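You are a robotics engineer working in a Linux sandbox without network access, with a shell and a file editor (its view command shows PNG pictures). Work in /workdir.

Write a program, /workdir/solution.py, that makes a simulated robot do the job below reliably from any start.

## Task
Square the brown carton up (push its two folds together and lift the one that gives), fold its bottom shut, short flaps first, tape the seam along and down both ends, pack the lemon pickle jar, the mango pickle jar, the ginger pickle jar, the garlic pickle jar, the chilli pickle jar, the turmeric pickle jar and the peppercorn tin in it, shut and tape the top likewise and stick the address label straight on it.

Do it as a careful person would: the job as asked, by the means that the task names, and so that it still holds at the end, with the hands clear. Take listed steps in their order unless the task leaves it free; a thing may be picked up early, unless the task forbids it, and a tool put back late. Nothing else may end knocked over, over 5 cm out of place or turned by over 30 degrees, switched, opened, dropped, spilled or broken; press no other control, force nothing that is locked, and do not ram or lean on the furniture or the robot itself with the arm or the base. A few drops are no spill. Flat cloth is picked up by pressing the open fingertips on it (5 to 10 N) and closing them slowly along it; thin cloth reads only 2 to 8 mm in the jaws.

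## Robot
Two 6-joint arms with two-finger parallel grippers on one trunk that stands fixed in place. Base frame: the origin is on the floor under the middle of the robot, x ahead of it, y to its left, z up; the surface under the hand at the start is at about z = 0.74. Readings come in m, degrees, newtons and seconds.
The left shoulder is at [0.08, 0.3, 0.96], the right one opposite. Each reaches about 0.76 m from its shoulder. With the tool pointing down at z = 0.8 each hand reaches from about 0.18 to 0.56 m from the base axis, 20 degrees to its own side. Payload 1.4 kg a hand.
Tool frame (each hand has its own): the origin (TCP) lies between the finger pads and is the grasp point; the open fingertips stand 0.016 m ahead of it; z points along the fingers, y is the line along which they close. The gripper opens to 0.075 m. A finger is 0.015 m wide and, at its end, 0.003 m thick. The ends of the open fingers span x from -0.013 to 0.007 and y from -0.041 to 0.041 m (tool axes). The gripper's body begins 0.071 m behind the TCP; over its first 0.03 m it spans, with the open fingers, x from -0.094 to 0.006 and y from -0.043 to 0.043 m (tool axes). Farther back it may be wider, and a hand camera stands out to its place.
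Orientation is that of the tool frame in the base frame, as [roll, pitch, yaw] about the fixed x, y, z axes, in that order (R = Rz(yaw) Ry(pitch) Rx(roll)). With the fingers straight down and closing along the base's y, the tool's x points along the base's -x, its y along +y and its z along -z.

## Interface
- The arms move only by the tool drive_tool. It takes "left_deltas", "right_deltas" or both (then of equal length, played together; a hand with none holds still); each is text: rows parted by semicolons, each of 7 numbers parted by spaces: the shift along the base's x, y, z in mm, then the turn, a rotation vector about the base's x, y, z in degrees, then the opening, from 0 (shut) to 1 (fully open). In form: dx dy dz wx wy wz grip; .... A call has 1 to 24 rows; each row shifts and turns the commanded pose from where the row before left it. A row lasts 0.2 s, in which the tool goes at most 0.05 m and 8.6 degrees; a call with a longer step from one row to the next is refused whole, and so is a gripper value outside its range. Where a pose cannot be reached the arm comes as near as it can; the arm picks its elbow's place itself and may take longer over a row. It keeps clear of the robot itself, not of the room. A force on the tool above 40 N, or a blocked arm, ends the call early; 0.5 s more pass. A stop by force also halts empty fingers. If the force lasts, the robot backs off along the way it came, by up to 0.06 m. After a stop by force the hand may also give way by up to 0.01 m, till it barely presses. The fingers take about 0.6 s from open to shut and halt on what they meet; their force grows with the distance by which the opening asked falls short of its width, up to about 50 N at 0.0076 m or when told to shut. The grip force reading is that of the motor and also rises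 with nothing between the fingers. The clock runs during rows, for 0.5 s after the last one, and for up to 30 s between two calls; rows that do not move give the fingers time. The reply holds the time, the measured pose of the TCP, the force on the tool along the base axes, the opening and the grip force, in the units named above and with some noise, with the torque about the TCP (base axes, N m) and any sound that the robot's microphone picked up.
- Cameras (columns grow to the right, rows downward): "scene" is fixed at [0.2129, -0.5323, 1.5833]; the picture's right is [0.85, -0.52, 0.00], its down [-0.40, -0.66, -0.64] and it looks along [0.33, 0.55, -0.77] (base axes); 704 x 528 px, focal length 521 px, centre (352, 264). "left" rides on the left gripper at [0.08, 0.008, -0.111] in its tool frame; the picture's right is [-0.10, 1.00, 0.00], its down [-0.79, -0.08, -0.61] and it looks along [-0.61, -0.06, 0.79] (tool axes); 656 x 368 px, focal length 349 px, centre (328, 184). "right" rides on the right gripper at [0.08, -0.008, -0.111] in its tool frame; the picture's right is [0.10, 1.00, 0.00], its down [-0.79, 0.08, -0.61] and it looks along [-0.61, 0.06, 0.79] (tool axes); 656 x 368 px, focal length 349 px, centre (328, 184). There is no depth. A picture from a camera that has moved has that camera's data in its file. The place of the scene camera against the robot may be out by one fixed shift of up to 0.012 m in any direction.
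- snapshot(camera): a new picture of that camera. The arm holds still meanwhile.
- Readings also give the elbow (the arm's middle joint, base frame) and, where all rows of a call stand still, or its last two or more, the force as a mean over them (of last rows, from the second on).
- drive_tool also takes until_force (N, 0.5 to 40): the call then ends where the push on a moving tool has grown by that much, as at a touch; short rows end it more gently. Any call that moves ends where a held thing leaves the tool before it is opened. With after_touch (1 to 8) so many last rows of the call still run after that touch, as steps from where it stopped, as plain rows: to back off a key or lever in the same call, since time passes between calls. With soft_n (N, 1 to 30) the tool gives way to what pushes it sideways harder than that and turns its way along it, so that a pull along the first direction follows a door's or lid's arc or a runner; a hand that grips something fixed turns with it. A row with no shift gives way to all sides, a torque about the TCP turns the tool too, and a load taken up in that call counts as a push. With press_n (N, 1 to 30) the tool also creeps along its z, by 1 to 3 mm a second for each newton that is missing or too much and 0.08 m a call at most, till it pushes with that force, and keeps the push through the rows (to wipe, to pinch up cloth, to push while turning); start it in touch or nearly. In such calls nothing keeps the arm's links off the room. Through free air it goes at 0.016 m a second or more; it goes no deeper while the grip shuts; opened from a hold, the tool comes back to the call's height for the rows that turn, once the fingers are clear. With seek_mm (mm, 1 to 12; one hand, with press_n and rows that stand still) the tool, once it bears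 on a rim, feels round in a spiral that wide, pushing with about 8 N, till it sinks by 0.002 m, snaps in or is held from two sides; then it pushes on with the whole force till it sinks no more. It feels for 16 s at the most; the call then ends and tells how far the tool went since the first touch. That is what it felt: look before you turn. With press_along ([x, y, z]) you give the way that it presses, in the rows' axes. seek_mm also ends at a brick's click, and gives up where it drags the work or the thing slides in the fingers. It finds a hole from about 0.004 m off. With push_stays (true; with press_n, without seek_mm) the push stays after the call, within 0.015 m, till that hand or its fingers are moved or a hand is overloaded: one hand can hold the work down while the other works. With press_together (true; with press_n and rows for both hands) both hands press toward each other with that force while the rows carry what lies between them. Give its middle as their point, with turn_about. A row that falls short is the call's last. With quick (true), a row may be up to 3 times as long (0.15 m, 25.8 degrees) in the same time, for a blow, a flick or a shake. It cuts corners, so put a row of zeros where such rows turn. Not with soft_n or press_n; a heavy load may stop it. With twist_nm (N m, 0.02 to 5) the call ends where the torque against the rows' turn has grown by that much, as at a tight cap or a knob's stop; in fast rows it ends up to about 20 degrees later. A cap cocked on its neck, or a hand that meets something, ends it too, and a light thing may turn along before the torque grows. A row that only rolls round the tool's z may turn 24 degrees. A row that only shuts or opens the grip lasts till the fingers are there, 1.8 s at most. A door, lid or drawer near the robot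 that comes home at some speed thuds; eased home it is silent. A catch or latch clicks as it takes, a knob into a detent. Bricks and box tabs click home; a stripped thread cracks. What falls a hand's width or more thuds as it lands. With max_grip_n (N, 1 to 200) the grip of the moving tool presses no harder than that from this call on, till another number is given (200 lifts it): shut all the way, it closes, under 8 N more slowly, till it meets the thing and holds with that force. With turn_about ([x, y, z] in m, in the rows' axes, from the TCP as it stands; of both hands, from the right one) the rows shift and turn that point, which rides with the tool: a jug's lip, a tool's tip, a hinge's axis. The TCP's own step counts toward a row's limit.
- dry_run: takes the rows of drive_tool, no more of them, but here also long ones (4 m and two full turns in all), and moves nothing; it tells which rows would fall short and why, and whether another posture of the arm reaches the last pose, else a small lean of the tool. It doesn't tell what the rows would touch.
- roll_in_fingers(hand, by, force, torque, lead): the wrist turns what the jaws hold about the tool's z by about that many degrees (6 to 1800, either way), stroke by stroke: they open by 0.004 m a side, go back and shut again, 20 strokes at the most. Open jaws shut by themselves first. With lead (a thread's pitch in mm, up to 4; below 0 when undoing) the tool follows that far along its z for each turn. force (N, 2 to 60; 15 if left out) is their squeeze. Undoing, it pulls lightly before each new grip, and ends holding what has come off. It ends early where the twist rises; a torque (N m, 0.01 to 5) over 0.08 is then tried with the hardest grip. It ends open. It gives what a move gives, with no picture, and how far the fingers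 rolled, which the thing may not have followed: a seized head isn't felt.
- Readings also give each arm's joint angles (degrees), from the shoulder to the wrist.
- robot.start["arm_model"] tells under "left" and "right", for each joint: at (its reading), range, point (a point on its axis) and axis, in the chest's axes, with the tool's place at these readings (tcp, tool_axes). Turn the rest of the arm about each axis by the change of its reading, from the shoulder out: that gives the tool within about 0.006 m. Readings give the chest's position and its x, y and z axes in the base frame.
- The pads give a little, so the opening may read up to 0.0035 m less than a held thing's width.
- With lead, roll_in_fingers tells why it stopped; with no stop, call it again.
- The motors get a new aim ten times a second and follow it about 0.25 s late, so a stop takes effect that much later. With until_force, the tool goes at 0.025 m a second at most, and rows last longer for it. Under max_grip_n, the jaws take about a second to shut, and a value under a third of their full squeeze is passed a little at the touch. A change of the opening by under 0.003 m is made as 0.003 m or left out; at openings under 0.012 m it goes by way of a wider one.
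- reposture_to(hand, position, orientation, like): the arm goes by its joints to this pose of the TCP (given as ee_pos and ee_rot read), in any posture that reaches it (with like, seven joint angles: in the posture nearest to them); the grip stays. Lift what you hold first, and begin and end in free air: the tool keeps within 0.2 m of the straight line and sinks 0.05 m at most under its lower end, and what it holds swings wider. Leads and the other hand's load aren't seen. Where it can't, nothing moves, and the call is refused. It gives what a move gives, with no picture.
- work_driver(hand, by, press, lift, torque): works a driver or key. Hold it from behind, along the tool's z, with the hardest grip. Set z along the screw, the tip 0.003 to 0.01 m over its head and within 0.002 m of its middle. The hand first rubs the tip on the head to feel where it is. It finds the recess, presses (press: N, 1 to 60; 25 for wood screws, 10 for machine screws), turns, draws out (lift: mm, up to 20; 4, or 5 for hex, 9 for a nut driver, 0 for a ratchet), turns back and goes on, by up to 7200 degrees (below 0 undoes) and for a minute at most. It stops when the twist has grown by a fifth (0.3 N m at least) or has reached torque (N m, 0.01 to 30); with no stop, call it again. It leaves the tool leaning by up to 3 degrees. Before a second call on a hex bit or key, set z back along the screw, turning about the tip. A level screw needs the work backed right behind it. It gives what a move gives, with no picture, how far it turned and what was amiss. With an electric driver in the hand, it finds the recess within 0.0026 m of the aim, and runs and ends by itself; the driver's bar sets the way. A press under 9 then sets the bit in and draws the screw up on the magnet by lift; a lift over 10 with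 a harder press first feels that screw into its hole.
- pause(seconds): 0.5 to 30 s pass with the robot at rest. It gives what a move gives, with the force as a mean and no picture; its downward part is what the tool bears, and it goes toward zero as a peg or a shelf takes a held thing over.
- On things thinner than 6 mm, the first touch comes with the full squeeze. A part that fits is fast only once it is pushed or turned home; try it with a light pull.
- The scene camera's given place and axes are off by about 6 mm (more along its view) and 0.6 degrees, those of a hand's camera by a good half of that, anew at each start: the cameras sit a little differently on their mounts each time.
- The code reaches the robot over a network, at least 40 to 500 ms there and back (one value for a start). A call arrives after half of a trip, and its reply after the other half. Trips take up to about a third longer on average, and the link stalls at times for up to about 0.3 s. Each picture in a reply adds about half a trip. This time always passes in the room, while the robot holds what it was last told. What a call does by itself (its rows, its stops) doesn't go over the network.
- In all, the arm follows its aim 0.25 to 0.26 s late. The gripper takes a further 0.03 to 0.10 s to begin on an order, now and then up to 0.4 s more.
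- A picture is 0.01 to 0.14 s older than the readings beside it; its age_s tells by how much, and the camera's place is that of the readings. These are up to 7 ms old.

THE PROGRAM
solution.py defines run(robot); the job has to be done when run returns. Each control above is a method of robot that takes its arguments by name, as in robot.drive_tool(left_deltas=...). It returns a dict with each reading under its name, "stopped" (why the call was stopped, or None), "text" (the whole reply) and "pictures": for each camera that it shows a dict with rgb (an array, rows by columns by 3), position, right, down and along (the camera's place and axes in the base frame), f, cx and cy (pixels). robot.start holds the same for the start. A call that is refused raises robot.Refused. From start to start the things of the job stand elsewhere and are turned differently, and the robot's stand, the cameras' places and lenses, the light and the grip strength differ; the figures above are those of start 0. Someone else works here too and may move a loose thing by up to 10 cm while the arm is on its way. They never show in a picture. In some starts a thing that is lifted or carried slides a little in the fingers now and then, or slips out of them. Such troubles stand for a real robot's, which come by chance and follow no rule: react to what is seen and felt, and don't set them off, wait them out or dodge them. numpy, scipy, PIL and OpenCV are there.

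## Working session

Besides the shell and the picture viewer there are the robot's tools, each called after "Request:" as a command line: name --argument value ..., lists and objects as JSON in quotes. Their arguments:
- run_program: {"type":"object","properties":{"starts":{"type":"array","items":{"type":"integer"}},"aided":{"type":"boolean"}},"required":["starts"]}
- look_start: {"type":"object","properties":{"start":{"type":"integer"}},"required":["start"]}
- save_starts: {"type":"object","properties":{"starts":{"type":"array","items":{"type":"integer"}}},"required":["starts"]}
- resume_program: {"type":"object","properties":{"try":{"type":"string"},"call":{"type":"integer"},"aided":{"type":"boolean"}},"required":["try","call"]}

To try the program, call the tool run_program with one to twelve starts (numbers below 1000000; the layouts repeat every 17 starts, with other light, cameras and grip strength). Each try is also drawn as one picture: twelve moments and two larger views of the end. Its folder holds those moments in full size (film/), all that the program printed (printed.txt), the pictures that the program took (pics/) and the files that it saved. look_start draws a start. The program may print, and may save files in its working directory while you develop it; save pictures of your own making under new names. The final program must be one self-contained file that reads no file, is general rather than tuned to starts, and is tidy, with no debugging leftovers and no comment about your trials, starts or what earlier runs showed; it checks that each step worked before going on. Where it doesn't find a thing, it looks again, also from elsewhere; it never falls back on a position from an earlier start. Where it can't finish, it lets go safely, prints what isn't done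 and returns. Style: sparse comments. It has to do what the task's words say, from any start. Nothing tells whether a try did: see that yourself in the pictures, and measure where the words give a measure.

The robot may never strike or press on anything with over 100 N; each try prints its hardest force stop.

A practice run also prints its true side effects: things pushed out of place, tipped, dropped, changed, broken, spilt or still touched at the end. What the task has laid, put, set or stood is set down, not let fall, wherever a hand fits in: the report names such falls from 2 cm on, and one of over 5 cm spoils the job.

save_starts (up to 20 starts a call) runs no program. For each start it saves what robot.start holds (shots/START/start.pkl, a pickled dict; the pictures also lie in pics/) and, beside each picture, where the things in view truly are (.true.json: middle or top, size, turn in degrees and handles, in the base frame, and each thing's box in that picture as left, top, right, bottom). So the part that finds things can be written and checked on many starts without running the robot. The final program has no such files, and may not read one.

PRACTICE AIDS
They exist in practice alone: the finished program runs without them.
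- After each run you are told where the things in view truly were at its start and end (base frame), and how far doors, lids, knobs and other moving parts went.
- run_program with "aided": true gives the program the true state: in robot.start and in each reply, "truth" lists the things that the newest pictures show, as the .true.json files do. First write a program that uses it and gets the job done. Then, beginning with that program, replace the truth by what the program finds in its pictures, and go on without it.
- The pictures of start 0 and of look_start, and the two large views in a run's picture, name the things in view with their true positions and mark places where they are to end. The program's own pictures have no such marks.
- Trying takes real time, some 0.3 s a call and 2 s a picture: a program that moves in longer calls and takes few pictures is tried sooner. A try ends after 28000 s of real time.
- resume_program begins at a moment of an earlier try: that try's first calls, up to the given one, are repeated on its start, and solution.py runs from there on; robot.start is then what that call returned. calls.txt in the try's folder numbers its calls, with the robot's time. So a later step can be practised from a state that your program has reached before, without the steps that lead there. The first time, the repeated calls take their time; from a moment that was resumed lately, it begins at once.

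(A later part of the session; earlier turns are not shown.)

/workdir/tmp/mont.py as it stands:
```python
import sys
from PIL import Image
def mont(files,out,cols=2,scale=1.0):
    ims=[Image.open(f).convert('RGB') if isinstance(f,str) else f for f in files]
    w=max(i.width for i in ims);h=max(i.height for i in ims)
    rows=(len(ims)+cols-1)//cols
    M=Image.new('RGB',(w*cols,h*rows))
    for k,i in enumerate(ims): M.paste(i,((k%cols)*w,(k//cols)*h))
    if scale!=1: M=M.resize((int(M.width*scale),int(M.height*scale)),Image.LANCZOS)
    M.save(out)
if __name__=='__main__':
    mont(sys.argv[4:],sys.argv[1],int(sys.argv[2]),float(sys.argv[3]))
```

```bash
cd /workdir; wc -l dev/*.py; grep -n "def " dev/job.py
```

```text
   102 dev/box.py
   134 dev/devtools.py
   349 dev/eyes.py
    49 dev/gun.py
    51 dev/jars.py
   818 dev/job.py
   215 dev/kin.py
     7 dev/layouts.py
   159 dev/motion.py
   150 dev/shape.py
   253 dev/sight.py
    25 dev/viz.py
  2312 total
7:    def others(self, name):
10:    def way_to(self, hand, name, lean, top=None):
14:    def take(self, hand, name, lean):
27:    def lift(self, hand, name, path, shift=0 * X):
43:    def put(self, hand, name, path, top, height):
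52:    def in_the_way(self, name, balls):
55:    def ways_up(self, name, frame):
61:        def way(hand, low):
66:        def goals(upright):
74:        def finish(hand, grip, pick, places):
93:    def stand_again(self, name, frame):
104:    def rake(self, name, frame):
120:    def locate(self, name):
132:    def free_places(self, name, avoid=NO_BALLS, reserved=True):
144:    def relocate(self, name, then=None, avoid=NO_BALLS, hands=(L, R)):
158:    def make_way(self, name):
168:    def tidy(self, *zones):
184:    def fetch(self, name, lean):
195:    def stow(self, name, x, y, entry, lean, camera):
200:        def over(along, across, z):
222:    def pinch(self, hand):
228:    def square(self):
232:        def hands(angle, force=0.0, off=0.0, lift=0.0, weight=0.0):
243:        def arc(start, end, force, sides=(L, R), rest=1, **more):
250:        def buckle(height):
271:        def drag(way):
313:    def stand_up(self):
334:    def shift(self, place, within=0.011, turned=4):
360:    def on_flap(self, hand, flap, angle, reach=0.066, off=0.004, force=0.0, tip=TIP):
367:    def start_short(self, out):
369:        def holding(angle, back=0.0, force=0.0):
384:    def fold_short(self):
386:        def at(h, angle, reach, off=0.005):
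406:    def pinching(self, out, angle, back=0.0, force=0.0):
412:    def roll_in(self, out):
424:    def crease(self, out):
435:    def fold_long(self):
445:    def fold_top(self):
468:    def stand_on_end(self):
474:        def hands(t, x, z, off=0.0, push=12.0):
482:        def carry(*steps):
506:    def set_upright(self):
510:        def hold(skew, along):
513:        def turned(t, lift):
533:    def turn_over(self):
541:    def pack(self):
553:def tipping(tube, goal, skew):
568:def ease_of(hand, poses, blocks=()):
579:    def take_gun(self, grip):
594:    def lay_gun(self, gun, grip):
602:    def move_gun(self, goal):
613:    def ready_gun(self):
622:    def return_gun(self):
625:    def hold_seam(self):
636:    def roll_tape(self):
640:        def roll(x, z, tilt, push=(0, 0, 0), free=(0, 0.4, 0), speed=0.05):
690:    def tape(self):
695:        def put_back(grip=TAPE_GRIP):
716:    def carry_label(self):
718:        def axes(toward, dip):
737:        def over(x, z, force=0.0):
750:    def stick_label(self):
758:    def press_label(self):
760:        def dab(x, y, z, force=0.0):
771:    def recover(self):
785:    def survives(self, action):
793:    def attempt(self, step):
800:    def let_go(self):
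811:def run(robot):
```

```bash
cd /workdir; sed -n 220,470p dev/job.py
```

```text
    """Squaring, turning and folding the carton."""

    def pinch(self, hand):
        self.jaws(hand, 0)
        self.report('flap', self.width[hand])
        if self.width[hand] < 0.0015:
            raise Trouble('the flap is not in the jaws')

    def square(self):
        """The flat carton only gives to a push that meets the free fold right at its crease, 9 mm over the table."""
        pad = vec(-0.003, -0.0375, 0.016)

        def hands(angle, force=0.0, off=0.0, lift=0.0, weight=0.0):
            """The left fingertips stop one fold; a pad of the right hand takes the other fold round its arc."""
            base, a = self.carton.frame, math.radians(angle)
            turn, late, aside = base.r @ rot(Z, -90), np.clip((angle - 80) / 20, 0, 1), np.clip((base @ (HALF_L * X))[0] - 0.35, -0.035, 0)
            stop = base @ vec(HALF_L + 0.014, aside, lift + level_of[L])
            fold = base @ vec(0.014 - HALF_L - off - 2 * HALF_W * math.cos(a), aside, 2 * HALF_W * math.sin(a) + lift + level_of[R])
            left = eased(L, tip_pose(stop, turn @ rot(X, -35 - 0.08 * min(angle, 80)) @ down()))
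            right = eased(R, tip_pose(fold, turn @ rot(Y, -25 * late) @ rot(X, 25 - 22 * late) @ down(), pad), 8, pad)
            push = force * unit(stop - fold)
            return {L: loaded(L, left, -0.8 * push * vec(1, 1, 0) - 3 * Z * (force > 0)), R: loaded(R, right, push - weight * Z)}

        def arc(start, end, force, sides=(L, R), rest=1, **more):
            poses = [hands(angle, force, **more) for angle in np.linspace(start, end, 2 + int(abs(end - start) / 5))[1:]]
            self.guesses = [self.carton.folded(angle) for angle in (self.carton.angles[0], 45, 85) if angle < end + 30]
            self.go({h: [pose[h] for pose in poses] for h in sides}, speed=0.08, rest=rest)
            self.report('arc', end, np.linalg.norm(self.tip(L) - self.pose[R] @ pad), self.tip(L)[2], (self.pose[R] @ pad)[2])
            return np.linalg.norm(self.tip(L) - self.pose[R] @ pad)

        def buckle(height):
            self.go(hands(0, off=0.032, lift=0.014))
            self.go(hands(0, off=0.032, lift=-0.008), speed=0.022, rest=1)
            level_of[L], crease = self.tip(L)[2] - TABLE, min(TABLE + 0.005, (self.pose[R] @ pad)[2]) + height
            level_of[R] = crease - TABLE - 0.001
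            for _ in range(5):
                self.go(hands(0, off=0.026), speed=0.05)
                self.go(hands(0, 2), speed=0.04, rest=1)
                miss = crease - (self.pose[R] @ pad)[2]
                self.report('miss', miss, crease)
                if abs(miss) < 0.0016:
                    break
                level_of[R] += 0.7 * miss
            level_of[R] -= 0.002
            if arc(0, 0, 8) > 0.365 and min(arc(0, 8, 18), arc(8, 14, 24), arc(14, 25, 18)) > 0.345:
                if 0.328 < arc(25, 45, 12) < 0.358:
                    return True
            self.go({h: self.pose[h] for h in (L, R)}, speed=0.08)
            self.go({R: [self.pose[R].shifted(-0.01 * self.carton.frame.r[:, 0] - (self.pose[R] @ pad - TABLE - 0.025) * Z), hands(0, off=0.032, lift=0.025)[R]]}, speed=0.08)
            return False

        def drag(way):
            """Slides the flat carton away from the tape gun under the right pad."""
            steps = ((0, 0, 0.03, 0), (0, 0, 0.012, 5), (4, way, 0.012, 6), (0, way, 0.04, 0))
            self.travel({R: hands(0, off=-0.17, lift=0.05)[R]}, grip={R: 1})
            self.go({R: [hands(0, force, -0.17 - gone, lift, weight)[R] for force, gone, lift, weight in steps]}, speed=0.04)
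            self.carton = self.carton.moved(self.carton.place + way * heading(self.carton.place[2]))

        heights = [0.0085, 0.007, 0.01, 0.0085]
        for _ in range(8):
            frame, angle, level_of = self.carton.frame, self.carton.angles[0], {L: 0.0, R: 0.0}
            self.tidy((frame, vec(0.225, 0.13, 1)), (frame @ Pose((0.2, -0.035, 0)), vec(0.05, 0.04, 1)))
            room = room_for(R, [hands(angle, off=0.032)[R]], [gun_block(self.gun)])
            if room < 0.008 and angle < 12:
                drag(0.02 - room)
                continue
            before = self.carton
            self.travel(hands(angle, off=0.032, lift=0.1), grip={L: 0, R: 1}, rest=1)
            if not self.fit_carton([self.look(name) for name in (L, R, 'scene')], [before]):
                self.watch(before.folded(40))
            elif self.carton.near(before.place, 0.015, 5) and angle >= 12:
                self.go(hands(angle, off=0.032))
                arc(angle, angle, 8)
                break
            elif self.carton.near(before.place, 0.015, 5) and heights and buckle(heights.pop(0)):
                angle = 45
                break
        else:
            raise Trouble('the flat carton does not give')
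        for end, force in ((60, 8), (80, 5)):
            if end > angle:
                arc(angle, end, force)
                angle = end
        arc(angle, 102, 3, [R], weight=12)
        self.go({L: [self.aim[L].shifted(self.carton.frame.r @ v) for v in (vec(0.03, 0, 0.12), vec(0.12, 0.03, 0.22))]})
        arc(102, 134, 0, [R], 15, weight=12)
        arc(134, 100, 0, [R], lift=0.008)
        self.go({R: self.aim[R].shifted(self.carton.frame.r @ vec(-0.1, 0, 0.04))})
        self.carton = self.carton.folded(85)
        self.watch()
        if not 72 < self.carton.angles[0] < 108:
            raise Trouble('the carton does not stay square')

    def stand_up(self):
        """The left hand takes the upper near flap and stands the tube on its far end."""
        if self.carton.stance == LYING:
            goal, angle = Carton(BOTTOM_UP, BOTTOM_WORK), math.radians(self.carton.angles[0])
            tube = self.carton.frame @ level(-2 * HALF_W * math.cos(angle), 0, HALF_W * (2 * math.sin(angle) - 1), -90)
            path = max((tipping(tube, goal.frame.shifted(vec(0.02, 0.003, 0)), skew) for skew in (48, 40, 56, 32, 64)), key=lambda path: min(ease_of(L, path), 1))
            self.travel({L: path[0]}, grip={L: 0.8})
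            self.go({L: path[1]}, speed=0.1, rest=1)
            self.go({L: path[2]}, grip={L: 0}, speed=0.03)
            self.pinch(L)
            self.guesses.append(goal)
            self.go({L: path[3:-2]}, speed=0.12, turn=25, rest=1)
            self.go({L: path[-2:]}, speed=0.08, turn=25, rest=1)
            self.jaws(L, 0.4)
            self.go({L: [path[-1].shifted(-0.06 * path[-1].r[:, 2]), path[-1].shifted(0.05 * Z - 0.08 * path[-1].r[:, 2])]}, speed=0.12)
            self.carton = goal
            self.watch()
        if self.carton.stance != BOTTOM_UP:
            raise Trouble('the carton has not come to stand')
        self.shift(BOTTOM_WORK)

    def shift(self, place, within=0.011, turned=4):
        """The left hand slides the carton by a flap that stands up, till it stands well enough."""
        aim = np.array(place, float)
        for k in range(4):
            if self.carton.near(place, within + 0.003 * k, turned + k):
                return
            box, goal = self.carton.frame, self.carton.moved(place)
            if self.carton.angles[0] < 45:
                hold = box @ tip_pose(vec(HALF_L - 0.002, 0, FLAP - 0.04), tool_axes(-Z, Y))
                edge = flap_frame(box, X, self.carton.angles[0]) @ vec(0, FLAP, 0)
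                path = [Pose(edge + 0.036 * Z, hold.r), Pose(edge - 0.005 * Z, hold.r), hold.shifted(0.006 * Z)]
            else:
                path = [self.pinching(-Y, self.carton.angle_of(-Y), back) for back in (0.06, 0)]
            self.travel({L: path[0]}, grip={L: 0.8})
            self.go({L: path[1:]}, speed=0.1)
            self.pinch(L)
            self.guesses.append(goal)
            self.settle(L, goal.moved(aim).frame @ box.inv() @ path[-1].shifted((self.pose[L].p - path[-1].p) * Z), speed=0.08)
            self.go({L: self.pose[L].shifted(0.005 * Z)}, grip={L: 0.5}, rest=1)
            self.go({L: self.aim[L].shifted(-0.06 * self.aim[L].r[:, 2])})
            self.carton = goal
            self.watch()
            aim += 0.6 * np.clip(place - self.carton.place, (-0.02, -0.02, -8), (0.02, 0.02, 8))
        if not self.carton.near(place, within + 0.014, turned + 5):
            raise Trouble('the carton does not come to its place')

    def on_flap(self, hand, flap, angle, reach=0.066, off=0.004, force=0.0, tip=TIP):
        """The command that sets a fingertip on a flap, given as its wall's normal, a place along it and the tool's axes."""
        out, along, axes = flap
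        frame = flap_frame(self.carton.frame, out, angle)
        pose = eased(hand, tip_pose(frame @ vec(along, reach, off), axes, tip), 12, tip)
        return loaded(hand, pose, -force * unit(frame.r[:, 2] + 0.5 * Z * abs(out[1])))

    def start_short(self, out):
        """Starts a short flap by the right wrist; pushed from upright, it would shear the open tube."""
        def holding(angle, back=0.0, force=0.0):
            pinch = tip_pose((0.053 + back) * Y - 0.005 * out, tool_axes(-0.64 * out - Y, out))
            return loaded(R, eased(R, flap_frame(self.carton.frame, out, angle) @ pinch, 6), -force * Z)

        start = self.carton.angle_of(out)
        self.travel({R: holding(start, 0.055)}, grip={R: 0.7})
        self.go({R: holding(start)}, speed=0.1, rest=1)
        self.pinch(R)
        self.go({R: [holding(angle, force=3) for angle in np.linspace(start, 52, 5)]}, turn=25, rest=3)
        self.go({R: holding(30)}, turn=25)
        self.go({R: holding(28)}, grip={R: 0.3}, rest=1)
        self.go({R: holding(28, 0.055)}, speed=0.12)
        self.carton = self.carton.with_flap(out, 25)
        self.report('pressed')

    def fold_short(self):
        """Bends both short flaps far into the empty carton, so that they stay about level."""
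        def at(h, angle, reach, off=0.005):
            axes = down(self.carton.place[2] + 90 + 90 * SIDE[h], np.interp(angle, (60, 110, 163), (30, 26, 13)))
            return self.on_flap(h, (X * SIDE[h], 0, axes), angle, reach, off, np.clip(0.05 * angle - 1, 0, 6))

        if min(self.carton.angles[:2]) >= 65:
            return
        for out in ENDS:
            if self.carton.angle_of(out) < 18:
                self.start_short(out)
        self.watch(self.carton)
        start = min(*self.carton.angles[:2], 50) - 5
        steps = [step for step in ((40, 0.066), (65, 0.066), (90, 0.06), (110, 0.06), (135, 0.054), (163, 0.05)) if step[0] > start]
        self.travel({h: at(h, start, 0.09, 0.032) for h in (L, R)}, grip={L: 0, R: 0})
        self.go({h: [at(h, start, 0.066, 0.016)] + [at(h, *step) for step in steps] for h in (L, R)}, speed=0.1, rest=4)
        self.go({h: [at(h, *step) for step in steps[-2:-6:-1]] + [at(h, 45, 0.075, 0.025)] for h in (L, R)}, speed=0.15)
        self.carton = self.carton.folded(90, 90, *self.carton.angles[2:])
        self.watch(self.carton)
        if min(self.carton.angles[:2]) < 65:
            raise Trouble('a short flap stands up again')

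    def pinching(self, out, angle, back=0.0, force=0.0):
        """The left tool's command that holds a long flap by its near end, with the carton pressed down against the crease's stiffness."""
        box, along = self.carton.frame, -out[1] * X
        pinch = tip_pose((0.083 + back) * along + 0.042 * Y, tool_axes(-0.42 * Y - 0.91 * along, along))
        return loaded(L, eased(L, flap_frame(box, out, angle) @ pinch, 6), -force * Z, box @ vec(0.06, 0, 0))

    def roll_in(self, out):
        """Turns a long flap inward by the wrist; a push from the side would only shove the carton away."""
        start = self.carton.angle_of(out)
        self.travel({L: self.pinching(out, start, 0.06)}, grip={L: 0.7})
        self.go({L: self.pinching(out, start)}, speed=0.1, rest=1)
        self.pinch(L)
        self.go({L: [self.pinching(out, angle, force=6 - angle / 60) for angle in np.linspace(start, 72, 7)]}, turn=25, rest=1)
        if self.tip(L)[2] > self.carton.frame.p[2] + 0.038:
            self.go({L: [self.pinching(out, angle, force=4) for angle in (55, 40, 30)]}, turn=25)
            raise Trouble('a long flap does not turn in')
        self.carton = self.carton.with_flap(out, 70)

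    def crease(self, out):
        """The right fingertips take a long flap over from the left hand and press it flat, so that it comes only half way up again."""
        flap = out, 0.02 * out[1], down(self.carton.place[2] - 78, 20)
        self.travel({R: self.on_flap(R, flap, 70, 0.062, 0.06)}, grip={R: 0})
        self.go({R: [self.on_flap(R, flap, 70, 0.062, 0.02), self.on_flap(R, flap, 72, 0.062, force=6)]}, speed=0.08)
        self.go({L: self.pinching(out, 71)}, grip={L: 0.15})
        self.go({L: self.pinching(out, 71, 0.055)}, speed=0.1)
        self.go({R: [self.on_flap(R, flap, 80, 0.06, force=8), self.on_flap(R, flap, 92, 0.058, force=10)]}, speed=0.06, rest=4)
        self.go({R: [self.on_flap(R, flap, 58, 0.062, force=1), self.on_flap(R, flap, 40, off=0.01), self.on_flap(R, flap, 40, 0.08, 0.06)]}, speed=0.1)
        self.carton = self.carton.with_flap(out, 48)

    def fold_long(self):
        for out in (-Y, Y):
            if self.carton.angle_of(out) < 38:
                self.roll_in(out)
                self.crease(out)
                self.watch(self.carton)
            self.shift(TAPING[self.carton.stance], 0.026, 10)
        if min(self.carton.angles[2:]) < 32 or min(self.carton.angles[:2]) < 25:
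            raise Trouble('the flaps do not stay folded')

    def fold_top(self):
        """The goods keep the short flaps from being creased, so the right jaws hold both down till a long flap lies on them."""
        self.shift(TOP_WORK)
        seam, pad = self.carton.place[2], vec(-0.003, -0.0385, 0.016)
        near, far = (X, -0.012, down(seam + 180, 62)), (-X, -0.04, down(seam - 90, 12))
        first, second = np.minimum(self.carton.angles[:2], 5)
        self.travel({L: self.on_flap(L, near, first, 0.06, 0.03), R: self.on_flap(R, far, second, 0.11, 0.03, tip=pad)}, grip={L: 0, R: 1})
        self.go({L: self.on_flap(L, near, first, 0.06, 0.01), R: self.on_flap(R, far, second, 0.062, 0.02, tip=pad)}, speed=0.1)
        bias = np.zeros(3)
        for a, b in ((20, 12), (45, 30), (75, 50), (101, 70), (101, 78), (101, 80)):
            self.go({L: self.on_flap(L, near, a, 0.06 - 0.0001 * a, force=4), R: self.on_flap(R, far, b, 0.069, force=4, tip=pad).shifted(bias)}, speed=0.08)
            bias += 0.6 * (self.on_flap(R, far, b, 0.069, tip=pad).p - self.pose[R].p) * vec(1, 1, 0)
        self.go({R: [self.on_flap(R, far, 93, 0.069, force=4, tip=pad).shifted(0.7 * bias),
                     self.on_flap(R, far, 100, 0.069, force=10, tip=pad).shifted(0.5 * bias)]}, speed=0.08, rest=1)
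        self.go({L: [self.on_flap(L, near, 80, 0.05, 0.01), self.on_flap(L, near, 60, 0.04, 0.04)]}, speed=0.1)
        self.report('pressed')
        self.carton = self.carton.folded(90, 90, *self.carton.angles[2:])
        self.guesses.append(self.carton)
        self.roll_in(-Y)
        self.go({R: self.pose[R].shifted(0.08 * Z - 0.02 * self.pose[R].r[:, 2])}, speed=0.12)
        self.crease(-Y)
        self.fold_long()

    def stand_on_end(self):
        """A finger pad of each hand pinches the long walls at one upper corner and lifts it till the carton stands on its other end."""
        box, goal = self.carton.frame, self.carton.moved(TURNING).frame
```

```bash
cd /workdir; sed -n 620,818p dev/job.py
```

```text
            self.move_gun(level(*point, bearing(point - foot(R)) + 80))

    def return_gun(self):
        self.move_gun(self.gun_home)

    def hold_seam(self):
        """The left hand's open fingertips press both long flaps down near their near end."""
        hold = tip_pose(self.carton.frame @ vec(0.075, 0, 0.002), down(self.carton.place[2] + 180, 30))
        self.travel({L: hold.shifted(0.08 * Z)}, grip={L: 1})
        hold = hold.shifted((self.aim[L].p - self.pose[L].p) * vec(1, 1, 0))
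        self.go({L: [hold.shifted(0.035 * Z), loaded(L, hold.shifted(0.015 * Z), -8 * Z), loaded(L, hold, -18 * Z)]}, speed=0.05, rest=2)
        self.go({L: self.aim[L]}, grip={L: 0.6}, rest=2)
        self.report('hold', self.tip(L))
        if self.tip(L)[2] > self.carton.frame.p[2] + 0.018:
            raise Trouble('the long flaps do not go down')

    def roll_tape(self):
        """Rolls up the far end wall, along the seam and down the near one, finding each edge by how the roller gives."""
        box, seam, bias = self.carton.frame, self.carton.place[2], np.zeros(3)

        def roll(x, z, tilt, push=(0, 0, 0), free=(0, 0.4, 0), speed=0.05):
            self.go({R: gun_command(gun_at(box @ (vec(x, 0, z) + bias), seam, tilt), box.r @ vec(*push))}, speed=speed, turn=25)
            at = box.inv() @ (self.pose[R] @ HOLD.inv() @ ROLLER)
            bias[:] = np.clip(bias + free * (vec(x, 0, z) - at), -0.02, 0.02)
            self.report('roll', x, z, at)
            return at

        at = roll(-0.17, -0.04, 3, speed=0.1)
        for x in np.arange(-0.16, -0.08, 0.01):
            last, at = at, roll(x, -0.05, 3, free=(0, 0.4, 0.4))
            if x - at[0] > 0.012 and at[0] - last[0] < 0.004:
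                break
        wall = roll(at[0], -0.035, 3, (5, 0, 0), (0, 0.4, 0.3))[0]
        for z in np.arange(-0.015, 0.04, 0.008):
            at = roll(wall, z, 3, (4 if z < 0 else 3, 0, 0), (0, 0.4, 0.3))
            if 'rip' not in self.heard:
                roll(wall - 0.03, z, 3)
                raise Trouble('the tape does not catch on the carton')
            if at[0] > wall + 0.016:
                break
        else:
            at = roll(wall + 0.03, 0.03, 3)
        bias[2] = 0
        top = roll(max(at[0], wall + 0.028), 0.01, 0, (0, 0, -4))[2] - 0.004
        roll(-0.05, top, -10, (0, 0, -5))
        self.report('view')
        side = tip_pose(box @ vec(0.07, -0.058, 0.004), hand_axes(seam + 137, 72, 5))
        self.go({L: self.pose[L].shifted(0.03 * Z)}, speed=0.15)
        self.go({L: side.shifted(0.03 * Z)}, grip={L: 0})
        self.go({L: loaded(L, side, -18 * Z)}, speed=0.08)
        for x, tilt in ((-0.01, -22), (0.03, -34), (0.065, -44), (0.09, -52)):
            at = roll(x, top, tilt, (0, 0, -5))
        top = at[2]
        for x in max(at[0], 0.085) + np.arange(0.008, 0.085, 0.008):
            at = roll(x, top, -55, (2, 0, -5))
            if at[2] < top - 0.008:
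                break
        for k in range(5):
            at = roll(at[0] + 0.004 * k + 0.002, top - 0.028, -57, (0, 0, -1))
            if at[2] < top - 0.02:
                break
        wall = roll(at[0] - 0.012, top - 0.026, -58, (-5, 0, 0))[0]
        roll(wall, top - 0.026, -58, (-6, 0, 0))
        roll(wall, top - 0.068, -58, (-6, 0, -2))
        roll(wall, top - 0.068, -34, (-5, 0, 0))
        roll(wall + 0.028, top - 0.063, -35)
        self.go({L: self.pose[L].shifted(vec(0, 0.08, 0.05))})
        roll(wall + 0.028, 0.06, -25, speed=0.1)
        roll(0, 0.08, -25, speed=0.15)

    def tape(self):
        self.ready_gun()
        self.take_gun(TAPE_GRIP)
        rest, self.gun, self.held[R] = self.gun, None, CARRIED_GUN

        def put_back(grip=TAPE_GRIP):
            self.travel({R: (rest @ grip).shifted(0.16 * Z)})
            self.lay_gun(rest, grip)

        self.undo = put_back
        self.go({R: (rest @ TAPE_GRIP).shifted(0.16 * Z)}, speed=0.1)
        self.travel({R: gun_command(gun_at(self.carton.frame @ vec(-0.18, 0, -0.01), self.carton.place[2], 3))}, rest=1)
        seat = self.seat_of_gun()
        if np.linalg.norm(seat.p - TAPE_GRIP.p) > 0.013:
            self.undo = lambda: put_back(seat)
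            raise Trouble('the tape gun has slid in the jaws')
        self.hold_seam()
        self.heard = ''
        self.roll_tape()
        self.carton = self.carton.folded(90, 90, 90, 90)
        self.guesses.append(self.carton)
        put_back()
        self.watch()
        if 'snap' not in self.heard or min(self.carton.angles[2:]) < 75:
            raise Trouble('the tape does not hold the seam')

    def carry_label(self):
        """Peels the label off by its free end, lays it on the carton from its other end on, and presses the loose end down at once."""
        def axes(toward, dip):
            return hand_axes(toward, 90 - dip, -90)

        box, seam = self.carton.frame, self.carton.place[2]
        self.travel({R: viewing(R, self.label.p + vec(-0.24, 0, 0.22), self.label.p + 0.04 * Y, Y)}, grip={R: 0}, rest=1)
        self.find_label([self.look(R), self.look('scene')])
        way = self.label.r[:, 0]
        grips = [tip_pose(self.label @ (-0.039 * X), axes(bearing(way), dip)) for dip in (28, 36, 44)]
        peel = [-0.035 * way, 0 * way, -0.065 * way + 0.0225 * Z, -0.13 * way + 0.045 * Z]
        grip = max(grips, key=lambda grip: min(room_for(R, [grip.shifted(step) for step in peel], self.carton.blocks, 0.0375), 0.03))
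        self.travel({R: grip.shifted(peel[0] + 0.02 * Z)}, grip={R: 0.5})
        grip = grip.shifted(self.settle(R, grip.shifted(peel[0])))
        self.go({R: grip}, speed=0.05, rest=1)
        self.jaws(R, 0)
        self.go({R: grip.shifted(peel[-1])}, speed=0.05)
        self.go({R: self.aim[R].shifted(0.06 * Z)})
        self.report('label up')
        self.held[R] = np.array([[0, y, z, 0.04] for y in (-0.01, 0.01) for z in (0.04, 0.09)])

        def over(x, z, force=0.0):
            return loaded(R, tip_pose(box @ vec(x, 0.034, z), axes(seam + 180, 20)), -force * Z)

        self.travel({R: over(0.05, 0.09)})
        bias = self.settle(R, over(0.038, 0.075))
        self.go({R: [over(x, z).shifted(bias) for x, z in ((0.038, 0.055), (0.046, 0.04), (0.052, 0.025), (0.056, 0.008))]}, speed=0.04)
        self.go({R: over(0.056, 0.014).shifted(bias)}, grip={R: 0.2}, speed=0.03, rest=3)
        self.held = {}
        slide_out = [(0.066, 0.014), (0.076, 0.014), (0.09, 0.014), (0.125, 0.018), (0.092, 0.036)]
        dab_end = [(x, z, force) for x in (0.06, 0.046) for z, force in ((0.028, 0), (0.012, 1), (0.01, 6), (0.01, 6), (0.028, 0))]
        self.go({R: [over(*step).shifted(bias) for step in slide_out + dab_end + [(0.12, 0.08)]]})
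        self.report('label down')

    def stick_label(self):
        self.guesses = []
        if not self.label_on_carton():
            self.carry_label()
        self.stuck = self.label_on_carton()
        if not self.stuck:
            raise Trouble('the label is not on the carton')

    def press_label(self):
        """Dabs the label all over with both open fingertips; a stroke would drag the carton."""
        def dab(x, y, z, force=0.0):
            return loaded(R, eased(R, tip_pose(self.stuck @ vec(x, y, z), down(self.carton.place[2] - 90, 15))), -force * Z)

        self.travel({R: dab(0, 0, 0.04)}, grip={R: 1})
        for grip, shifts in ((1, (-0.01, 0.01)), (0.25, (0,))):
            dabs = [dab(x, y, z, force) for x in shifts for y in (0, 0.028, -0.028) for z, force in ((0.016, 0), (0, 6), (0, 6), (0.016, 0))]
            self.go({R: dabs + [dab(0, 0, 0.04)]}, grip={R: grip}, speed=0.07)
        label = self.label_on_carton()
        if label is None or abs(wrap(bearing(label.r[:, 0]) - self.carton.place[2], 180)) > 10:
            raise Trouble('the label does not lie straight on the carton')

    def recover(self):
        """Sets down what is held, lets go and draws both hands clear."""
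        self.go({h: self.pose[h] for h in (L, R)}, rest=2)
        held = [h for h in (L, R) if self.undo and self.width[h] > 0.015 and not self.grip[h]]
        self.go({h: self.aim[h] for h in (L, R)}, grip={h: np.clip(self.width[h] / 0.075 + 0.15, 0.4, 1) for h in (L, R) if h not in held})
        self.go({h: self.aim[h].shifted(max(0.0, min(0.08, 1.05 - self.aim[h].p[2])) * Z - 0.03 * self.aim[h].r[:, 2]) for h in (L, R)}, speed=0.1)
        for h in (L, R):
            self.place(h, self.aim[h])
        if held:
            self.undo()
        self.undo, self.held = None, {}
        if self.guesses:
            self.watch()

    def survives(self, action):
        try:
            action(self)
            return True
        except (Trouble, self.robot.Refused) as trouble:
            print('Trouble:', trouble)
            return False

    def attempt(self, step):
        for _ in range(5):
            if self.survives(step):
                return True
            self.survives(Job.recover)
        return False

    def let_go(self):
        self.survives(lambda job: job.travel(WATCH))


STEPS = [('look the table over', Job.survey), ('square the carton up', Job.square), ('stand it bottom up', Job.stand_up),
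         ('lay the tape gun ready', Job.ready_gun), ('fold the short bottom flaps', Job.fold_short), ('fold the long bottom flaps', Job.fold_long),
         ('tape the bottom', Job.tape), ('turn the carton over', Job.turn_over), ('pack the goods', Job.pack), ('fold the top', Job.fold_top),
         ('tape the top', Job.tape), ('put the tape gun back', Job.return_gun), ('stick the label on', Job.stick_label),
         ('press the label down', Job.press_label)]


def run(robot):
    job = Job(robot)
    for k, (_, step) in enumerate(STEPS):
        if not job.attempt(step):
            job.let_go()
            print('Not done: %s.' % ', '.join(what for what, _ in STEPS[k:]))
            return
    print('Done: the carton is packed, taped and labelled.')
```

View /workdir/runs/113_start83/film.png

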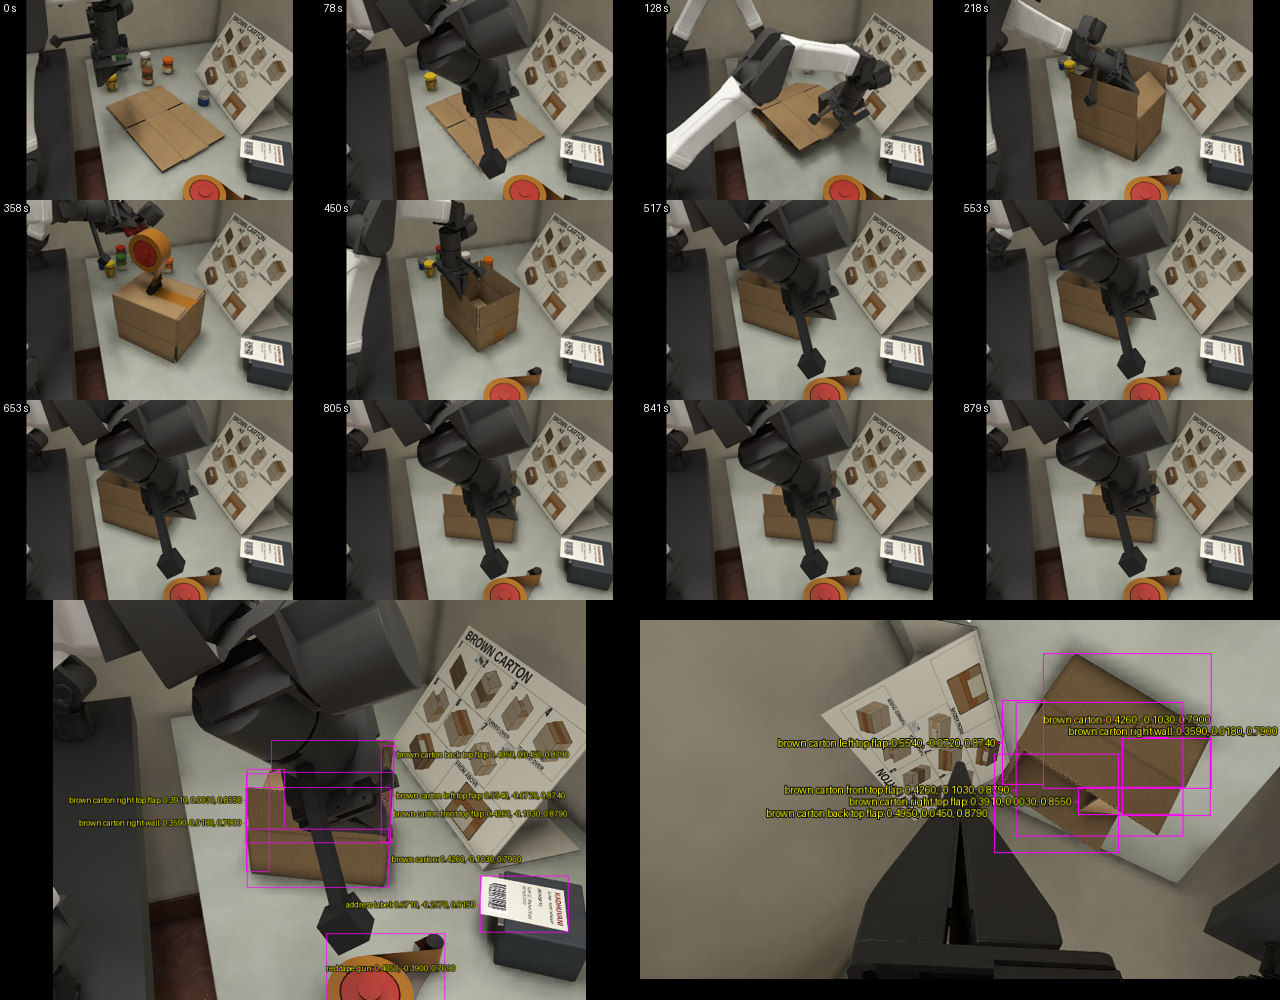

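View /workdir/runs/113_start91/film.png

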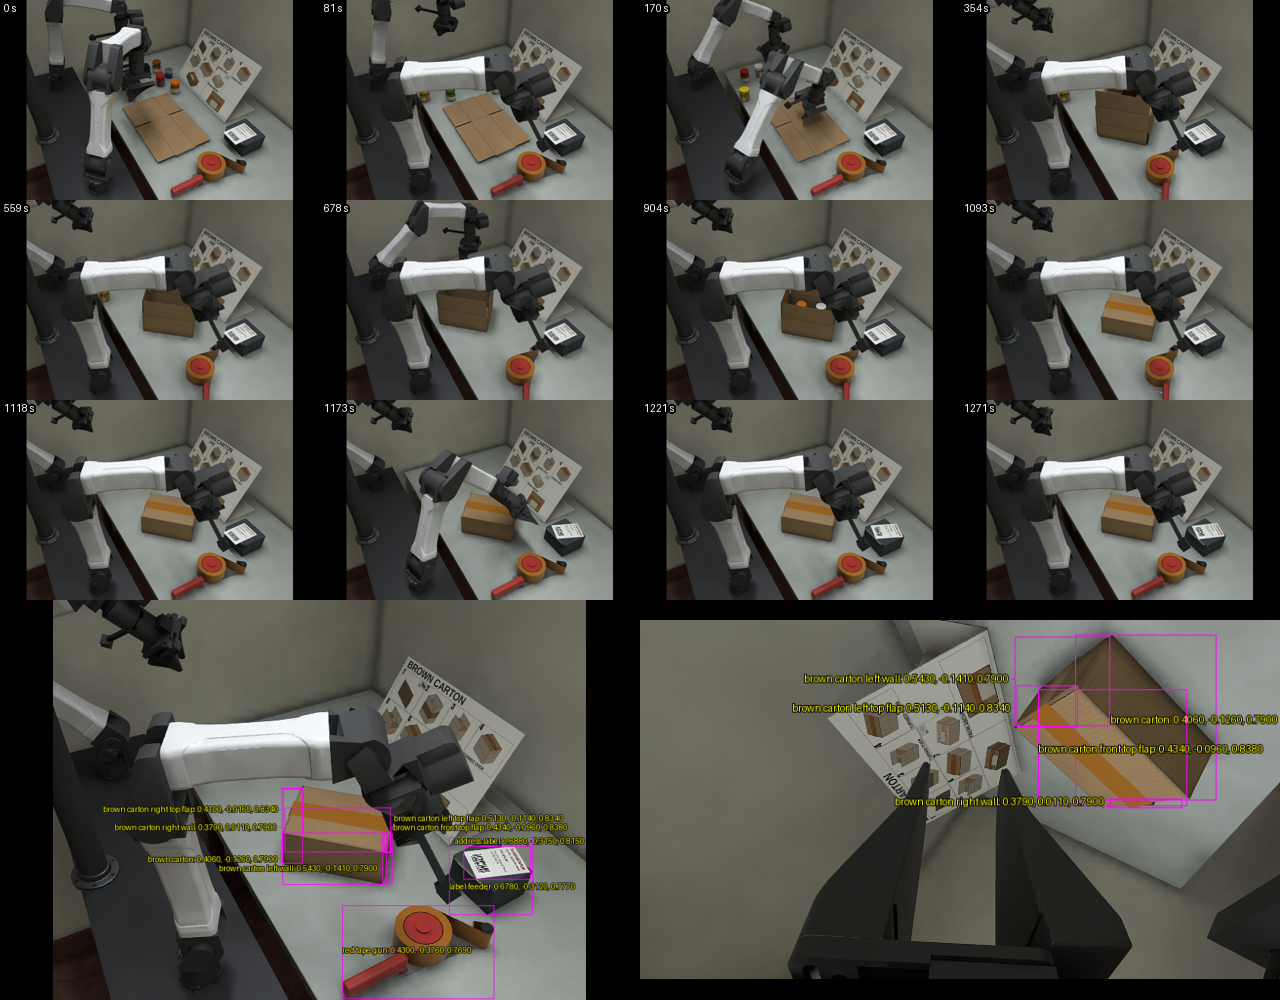

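```bash
cd /workdir; wc -l runs/113_start83/calls.txt; sed -n 1,3p runs/113_start83/calls.txt | cut -c1-300; grep -n -i "stop" runs/113_start83/calls.txt | cut -c1-200; tail -150 runs/113_start83/calls.txt | cut -c1-110 | awk 'NR%1==0' | head -150; ls runs/113_start83/pics | tail -40
```

```text
539 runs/113_start83/calls.txt
1 0.8 s reposture_to
2 1.7 s reposture_to
3 4.0 s drive_tool
390 653.2 s snapshot
391 654.5 s drive_tool
392 658.0 s drive_tool
393 658.2 s snapshot
394 659.6 s drive_tool
395 660.5 s drive_tool
396 661.8 s drive_tool
397 663.9 s drive_tool
398 666.4 s drive_tool
399 667.9 s drive_tool
400 669.1 s drive_tool
401 670.0 s drive_tool
402 671.5 s drive_tool
403 673.4 s drive_tool
404 674.9 s drive_tool
405 676.6 s drive_tool
406 676.8 s snapshot
407 678.0 s drive_tool
408 678.9 s drive_tool
409 680.2 s drive_tool
410 682.3 s drive_tool
411 684.8 s drive_tool
412 689.9 s drive_tool
413 691.5 s drive_tool
414 692.6 s drive_tool
415 693.5 s drive_tool
416 695.8 s drive_tool
417 697.1 s drive_tool
418 698.2 s drive_tool
419 700.3 s drive_tool
420 703.8 s drive_tool
421 704.0 s snapshot
422 704.3 s snapshot
423 704.5 s snapshot
424 708.0 s drive_tool
425 708.2 s snapshot
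426 709.3 s drive_tool
427 710.2 s drive_tool
428 711.5 s drive_tool
429 714.0 s drive_tool
430 716.2 s drive_tool
431 719.8 s drive_tool
432 721.3 s drive_tool
433 722.2 s drive_tool
434 723.1 s drive_tool
435 724.0 s drive_tool
436 726.1 s drive_tool
437 727.4 s drive_tool
438 728.5 s drive_tool
439 730.5 s drive_tool
440 733.7 s drive_tool
441 733.8 s snapshot
442 734.1 s snapshot
443 734.4 s snapshot
444 738.4 s drive_tool
445 739.9 s drive_tool
446 741.2 s drive_tool
447 743.3 s drive_tool
448 744.7 s drive_tool
449 745.5 s drive_tool
450 746.8 s drive_tool
451 748.0 s drive_tool
452 751.7 s drive_tool
453 751.9 s snapshot
454 752.2 s snapshot
455 752.5 s snapshot
456 756.9 s drive_tool
457 758.3 s drive_tool
458 759.6 s drive_tool
459 760.7 s drive_tool
460 761.8 s drive_tool
461 762.8 s drive_tool
462 764.1 s drive_tool
463 765.4 s drive_tool
464 769.1 s drive_tool
465 769.3 s snapshot
466 769.6 s snapshot
467 769.9 s snapshot
468 773.4 s drive_tool
469 774.6 s drive_tool
470 776.0 s drive_tool
471 777.1 s drive_tool
472 778.5 s drive_tool
473 779.6 s drive_tool
474 780.5 s drive_tool
475 781.4 s drive_tool
476 782.9 s drive_tool
477 784.8 s drive_tool
478 786.1 s drive_tool
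479 787.8 s drive_tool
480 789.1 s drive_tool
481 794.5 s drive_tool
482 795.8 s drive_tool
483 796.8 s drive_tool
484 798.7 s drive_tool
485 799.6 s reposture_to
486 800.6 s reposture_to
487 804.0 s drive_tool
488 804.1 s snapshot
489 804.5 s snapshot
490 804.8 s snapshot
491 809.3 s drive_tool
492 810.8 s drive_tool
493 812.1 s drive_tool
494 813.4 s drive_tool
495 814.5 s drive_tool
496 816.5 s drive_tool
497 817.4 s reposture_to
498 818.3 s reposture_to
499 822.5 s drive_tool
500 822.7 s snapshot
501 823.0 s snapshot
502 823.3 s snapshot
503 827.7 s drive_tool
504 829.2 s drive_tool
505 830.5 s drive_tool
506 831.8 s drive_tool
507 832.9 s drive_tool
508 834.8 s drive_tool
509 835.7 s reposture_to
510 836.5 s reposture_to
511 840.7 s drive_tool
512 840.9 s snapshot
513 841.2 s snapshot
514 841.5 s snapshot
515 845.8 s drive_tool
516 847.3 s drive_tool
517 848.6 s drive_tool
518 849.9 s drive_tool
519 850.9 s drive_tool
520 852.8 s drive_tool
521 853.7 s reposture_to
522 854.6 s reposture_to
523 858.8 s drive_tool
524 859.0 s snapshot
525 859.3 s snapshot
526 859.6 s snapshot
527 863.9 s drive_tool
528 865.4 s drive_tool
529 866.7 s drive_tool
530 868.0 s drive_tool
531 869.2 s drive_tool
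532 871.1 s drive_tool
533 872.0 s reposture_to
534 872.9 s reposture_to
535 877.0 s drive_tool
536 877.2 s snapshot
537 877.5 s snapshot
538 877.8 s snapshot
539 879.1 s drive_tool
495_right.json
495_right.png
496_scene.json
496_scene.png
506_left.json
506_left.png
507_right.json
507_right.png
508_scene.json
508_scene.png
529_left.json
529_left.png
530_right.json
530_right.png
531_scene.json
531_scene.png
541_left.json
541_left.png
542_right.json
542_right.png
543_scene.json
543_scene.png
553_left.json
553_left.png
554_right.json
554_right.png
555_scene.json
555_scene.png
565_left.json
565_left.png
566_right.json
566_right.png
567_scene.json
567_scene.png
577_left.json
577_left.png
578_right.json
578_right.png
579_scene.json
579_scene.png
```

```bash
cd /workdir; wc -l runs/113_start91/calls.txt; tail -100 runs/113_start91/calls.txt | cut -c1-110; ls runs/113_start91/pics | tail -50
```

```text
708 runs/113_start91/calls.txt
609 1124.3 s drive_tool
610 1125.4 s drive_tool
611 1126.5 s drive_tool
612 1127.6 s drive_tool
613 1129.5 s drive_tool
614 1130.8 s drive_tool
615 1134.4 s drive_tool
616 1135.7 s drive_tool
617 1140.0 s drive_tool
618 1141.1 s drive_tool
619 1142.1 s drive_tool
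620 1145.4 s drive_tool
621 1147.3 s drive_tool
622 1152.3 s drive_tool
623 1157.2 s drive_tool
624 1157.6 s snapshot
625 1158.2 s snapshot
626 1158.7 s snapshot
627 1161.0 s drive_tool
628 1162.2 s drive_tool
629 1163.5 s drive_tool
630 1164.6 s reposture_to
631 1165.7 s reposture_to
632 1167.0 s drive_tool
633 1167.3 s snapshot
634 1167.9 s snapshot
635 1168.5 s snapshot
636 1172.0 s drive_tool
637 1172.3 s snapshot
638 1172.9 s snapshot
639 1175.2 s drive_tool
640 1176.3 s drive_tool
641 1177.4 s drive_tool
642 1178.5 s drive_tool
643 1180.3 s drive_tool
644 1181.6 s drive_tool
645 1183.6 s drive_tool
646 1185.1 s drive_tool
647 1186.4 s drive_tool
648 1188.4 s drive_tool
649 1189.5 s reposture_to
650 1190.6 s reposture_to
651 1193.1 s drive_tool
652 1193.5 s snapshot
653 1194.0 s snapshot
654 1194.6 s snapshot
655 1198.1 s drive_tool
656 1198.5 s snapshot
657 1199.0 s snapshot
658 1201.2 s drive_tool
659 1202.2 s drive_tool
660 1203.3 s drive_tool
661 1204.4 s drive_tool
662 1206.2 s drive_tool
663 1207.7 s drive_tool
664 1209.8 s drive_tool
665 1211.2 s drive_tool
666 1212.5 s drive_tool
667 1214.6 s drive_tool
668 1215.6 s reposture_to
669 1216.7 s reposture_to
670 1219.4 s drive_tool
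671 1219.8 s snapshot
672 1220.3 s snapshot
673 1220.9 s snapshot
674 1224.3 s drive_tool
675 1224.7 s snapshot
676 1225.2 s snapshot
677 1227.6 s drive_tool
678 1228.7 s drive_tool
679 1229.7 s drive_tool
680 1230.8 s drive_tool
681 1232.7 s drive_tool
682 1234.1 s drive_tool
683 1235.9 s drive_tool
684 1237.4 s drive_tool
685 1238.7 s drive_tool
686 1240.5 s drive_tool
687 1241.6 s reposture_to
688 1242.7 s reposture_to
689 1245.6 s drive_tool
690 1245.9 s snapshot
691 1246.5 s snapshot
692 1247.1 s snapshot
693 1250.3 s drive_tool
694 1250.7 s snapshot
695 1251.3 s snapshot
696 1253.6 s drive_tool
697 1254.6 s drive_tool
698 1255.7 s drive_tool
699 1256.9 s drive_tool
700 1258.7 s drive_tool
701 1260.2 s drive_tool
702 1261.5 s drive_tool
703 1263.0 s drive_tool
704 1264.2 s drive_tool
705 1266.1 s drive_tool
706 1267.2 s reposture_to
707 1268.3 s reposture_to
708 1271.0 s drive_tool
647_right.json
647_right.png
648_scene.json
648_scene.png
664_left.json
664_left.png
665_right.json
665_right.png
666_scene.json
666_scene.png
673_left.json
673_left.png
674_right.json
674_right.png
675_scene.json
675_scene.png
677_right.json
677_right.png
678_scene.json
678_scene.png
692_left.json
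692_left.png
693_right.json
693_right.png
694_scene.json
694_scene.png
696_right.json
696_right.png
697_scene.json
697_scene.png
711_left.json
711_left.png
712_right.json
712_right.png
713_scene.json
713_scene.png
715_right.json
715_right.png
716_scene.json
716_scene.png
730_left.json
730_left.png
731_right.json
731_right.png
732_scene.json
732_scene.png
734_right.json
734_right.png
735_scene.json
735_scene.png
```

```bash
cd /workdir/tmp; ls ../runs/113_start83/pics/*.png | tail -36 | xargs -n1 basename | tr '\n' ' '; echo; P=../runs/113_start83/pics; python mont.py m83.png 3 0.62 $P/494_left.png $P/495_right.png $P/496_scene.png $P/506_left.png $P/507_right.png $P/508_scene.png $P/529_left.png $P/530_right.png $P/531_scene.png $P/541_left.png $P/542_right.png $P/543_scene.png; ls ../runs/113_start91/pics/*.png | tail -30 | xargs -n1 basename | tr '\n' ' '; P=../runs/113_start91/pics;  python mont.py m91.png 2 0.95 $P/647_right.png $P/648_scene.png $P/677_right.png $P/678_scene.png $P/696_right.png $P/697_scene.png
```

```text
409_right.png 410_scene.png 412_left.png 428_left.png 429_right.png 430_scene.png 433_left.png 446_left.png 462_left.png 463_right.png 464_scene.png 466_left.png 482_left.png 483_right.png 484_scene.png 494_left.png 495_right.png 496_scene.png 506_left.png 507_right.png 508_scene.png 529_left.png 530_right.png 531_scene.png 541_left.png 542_right.png 543_scene.png 553_left.png 554_right.png 555_scene.png 565_left.png 566_right.png 567_scene.png 577_left.png 578_right.png 579_scene.png 
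640_right.png 641_scene.png 643_left.png 644_right.png 645_scene.png 647_right.png 648_scene.png 664_left.png 665_right.png 666_scene.png 673_left.png 674_right.png 675_scene.png 677_right.png 678_scene.png 692_left.png 693_right.png 694_scene.png 696_right.png 697_scene.png 711_left.png 712_right.png 713_scene.png 715_right.png 716_scene.png 730_left.png 731_right.png 732_scene.png 734_right.png 735_scene.png 
```

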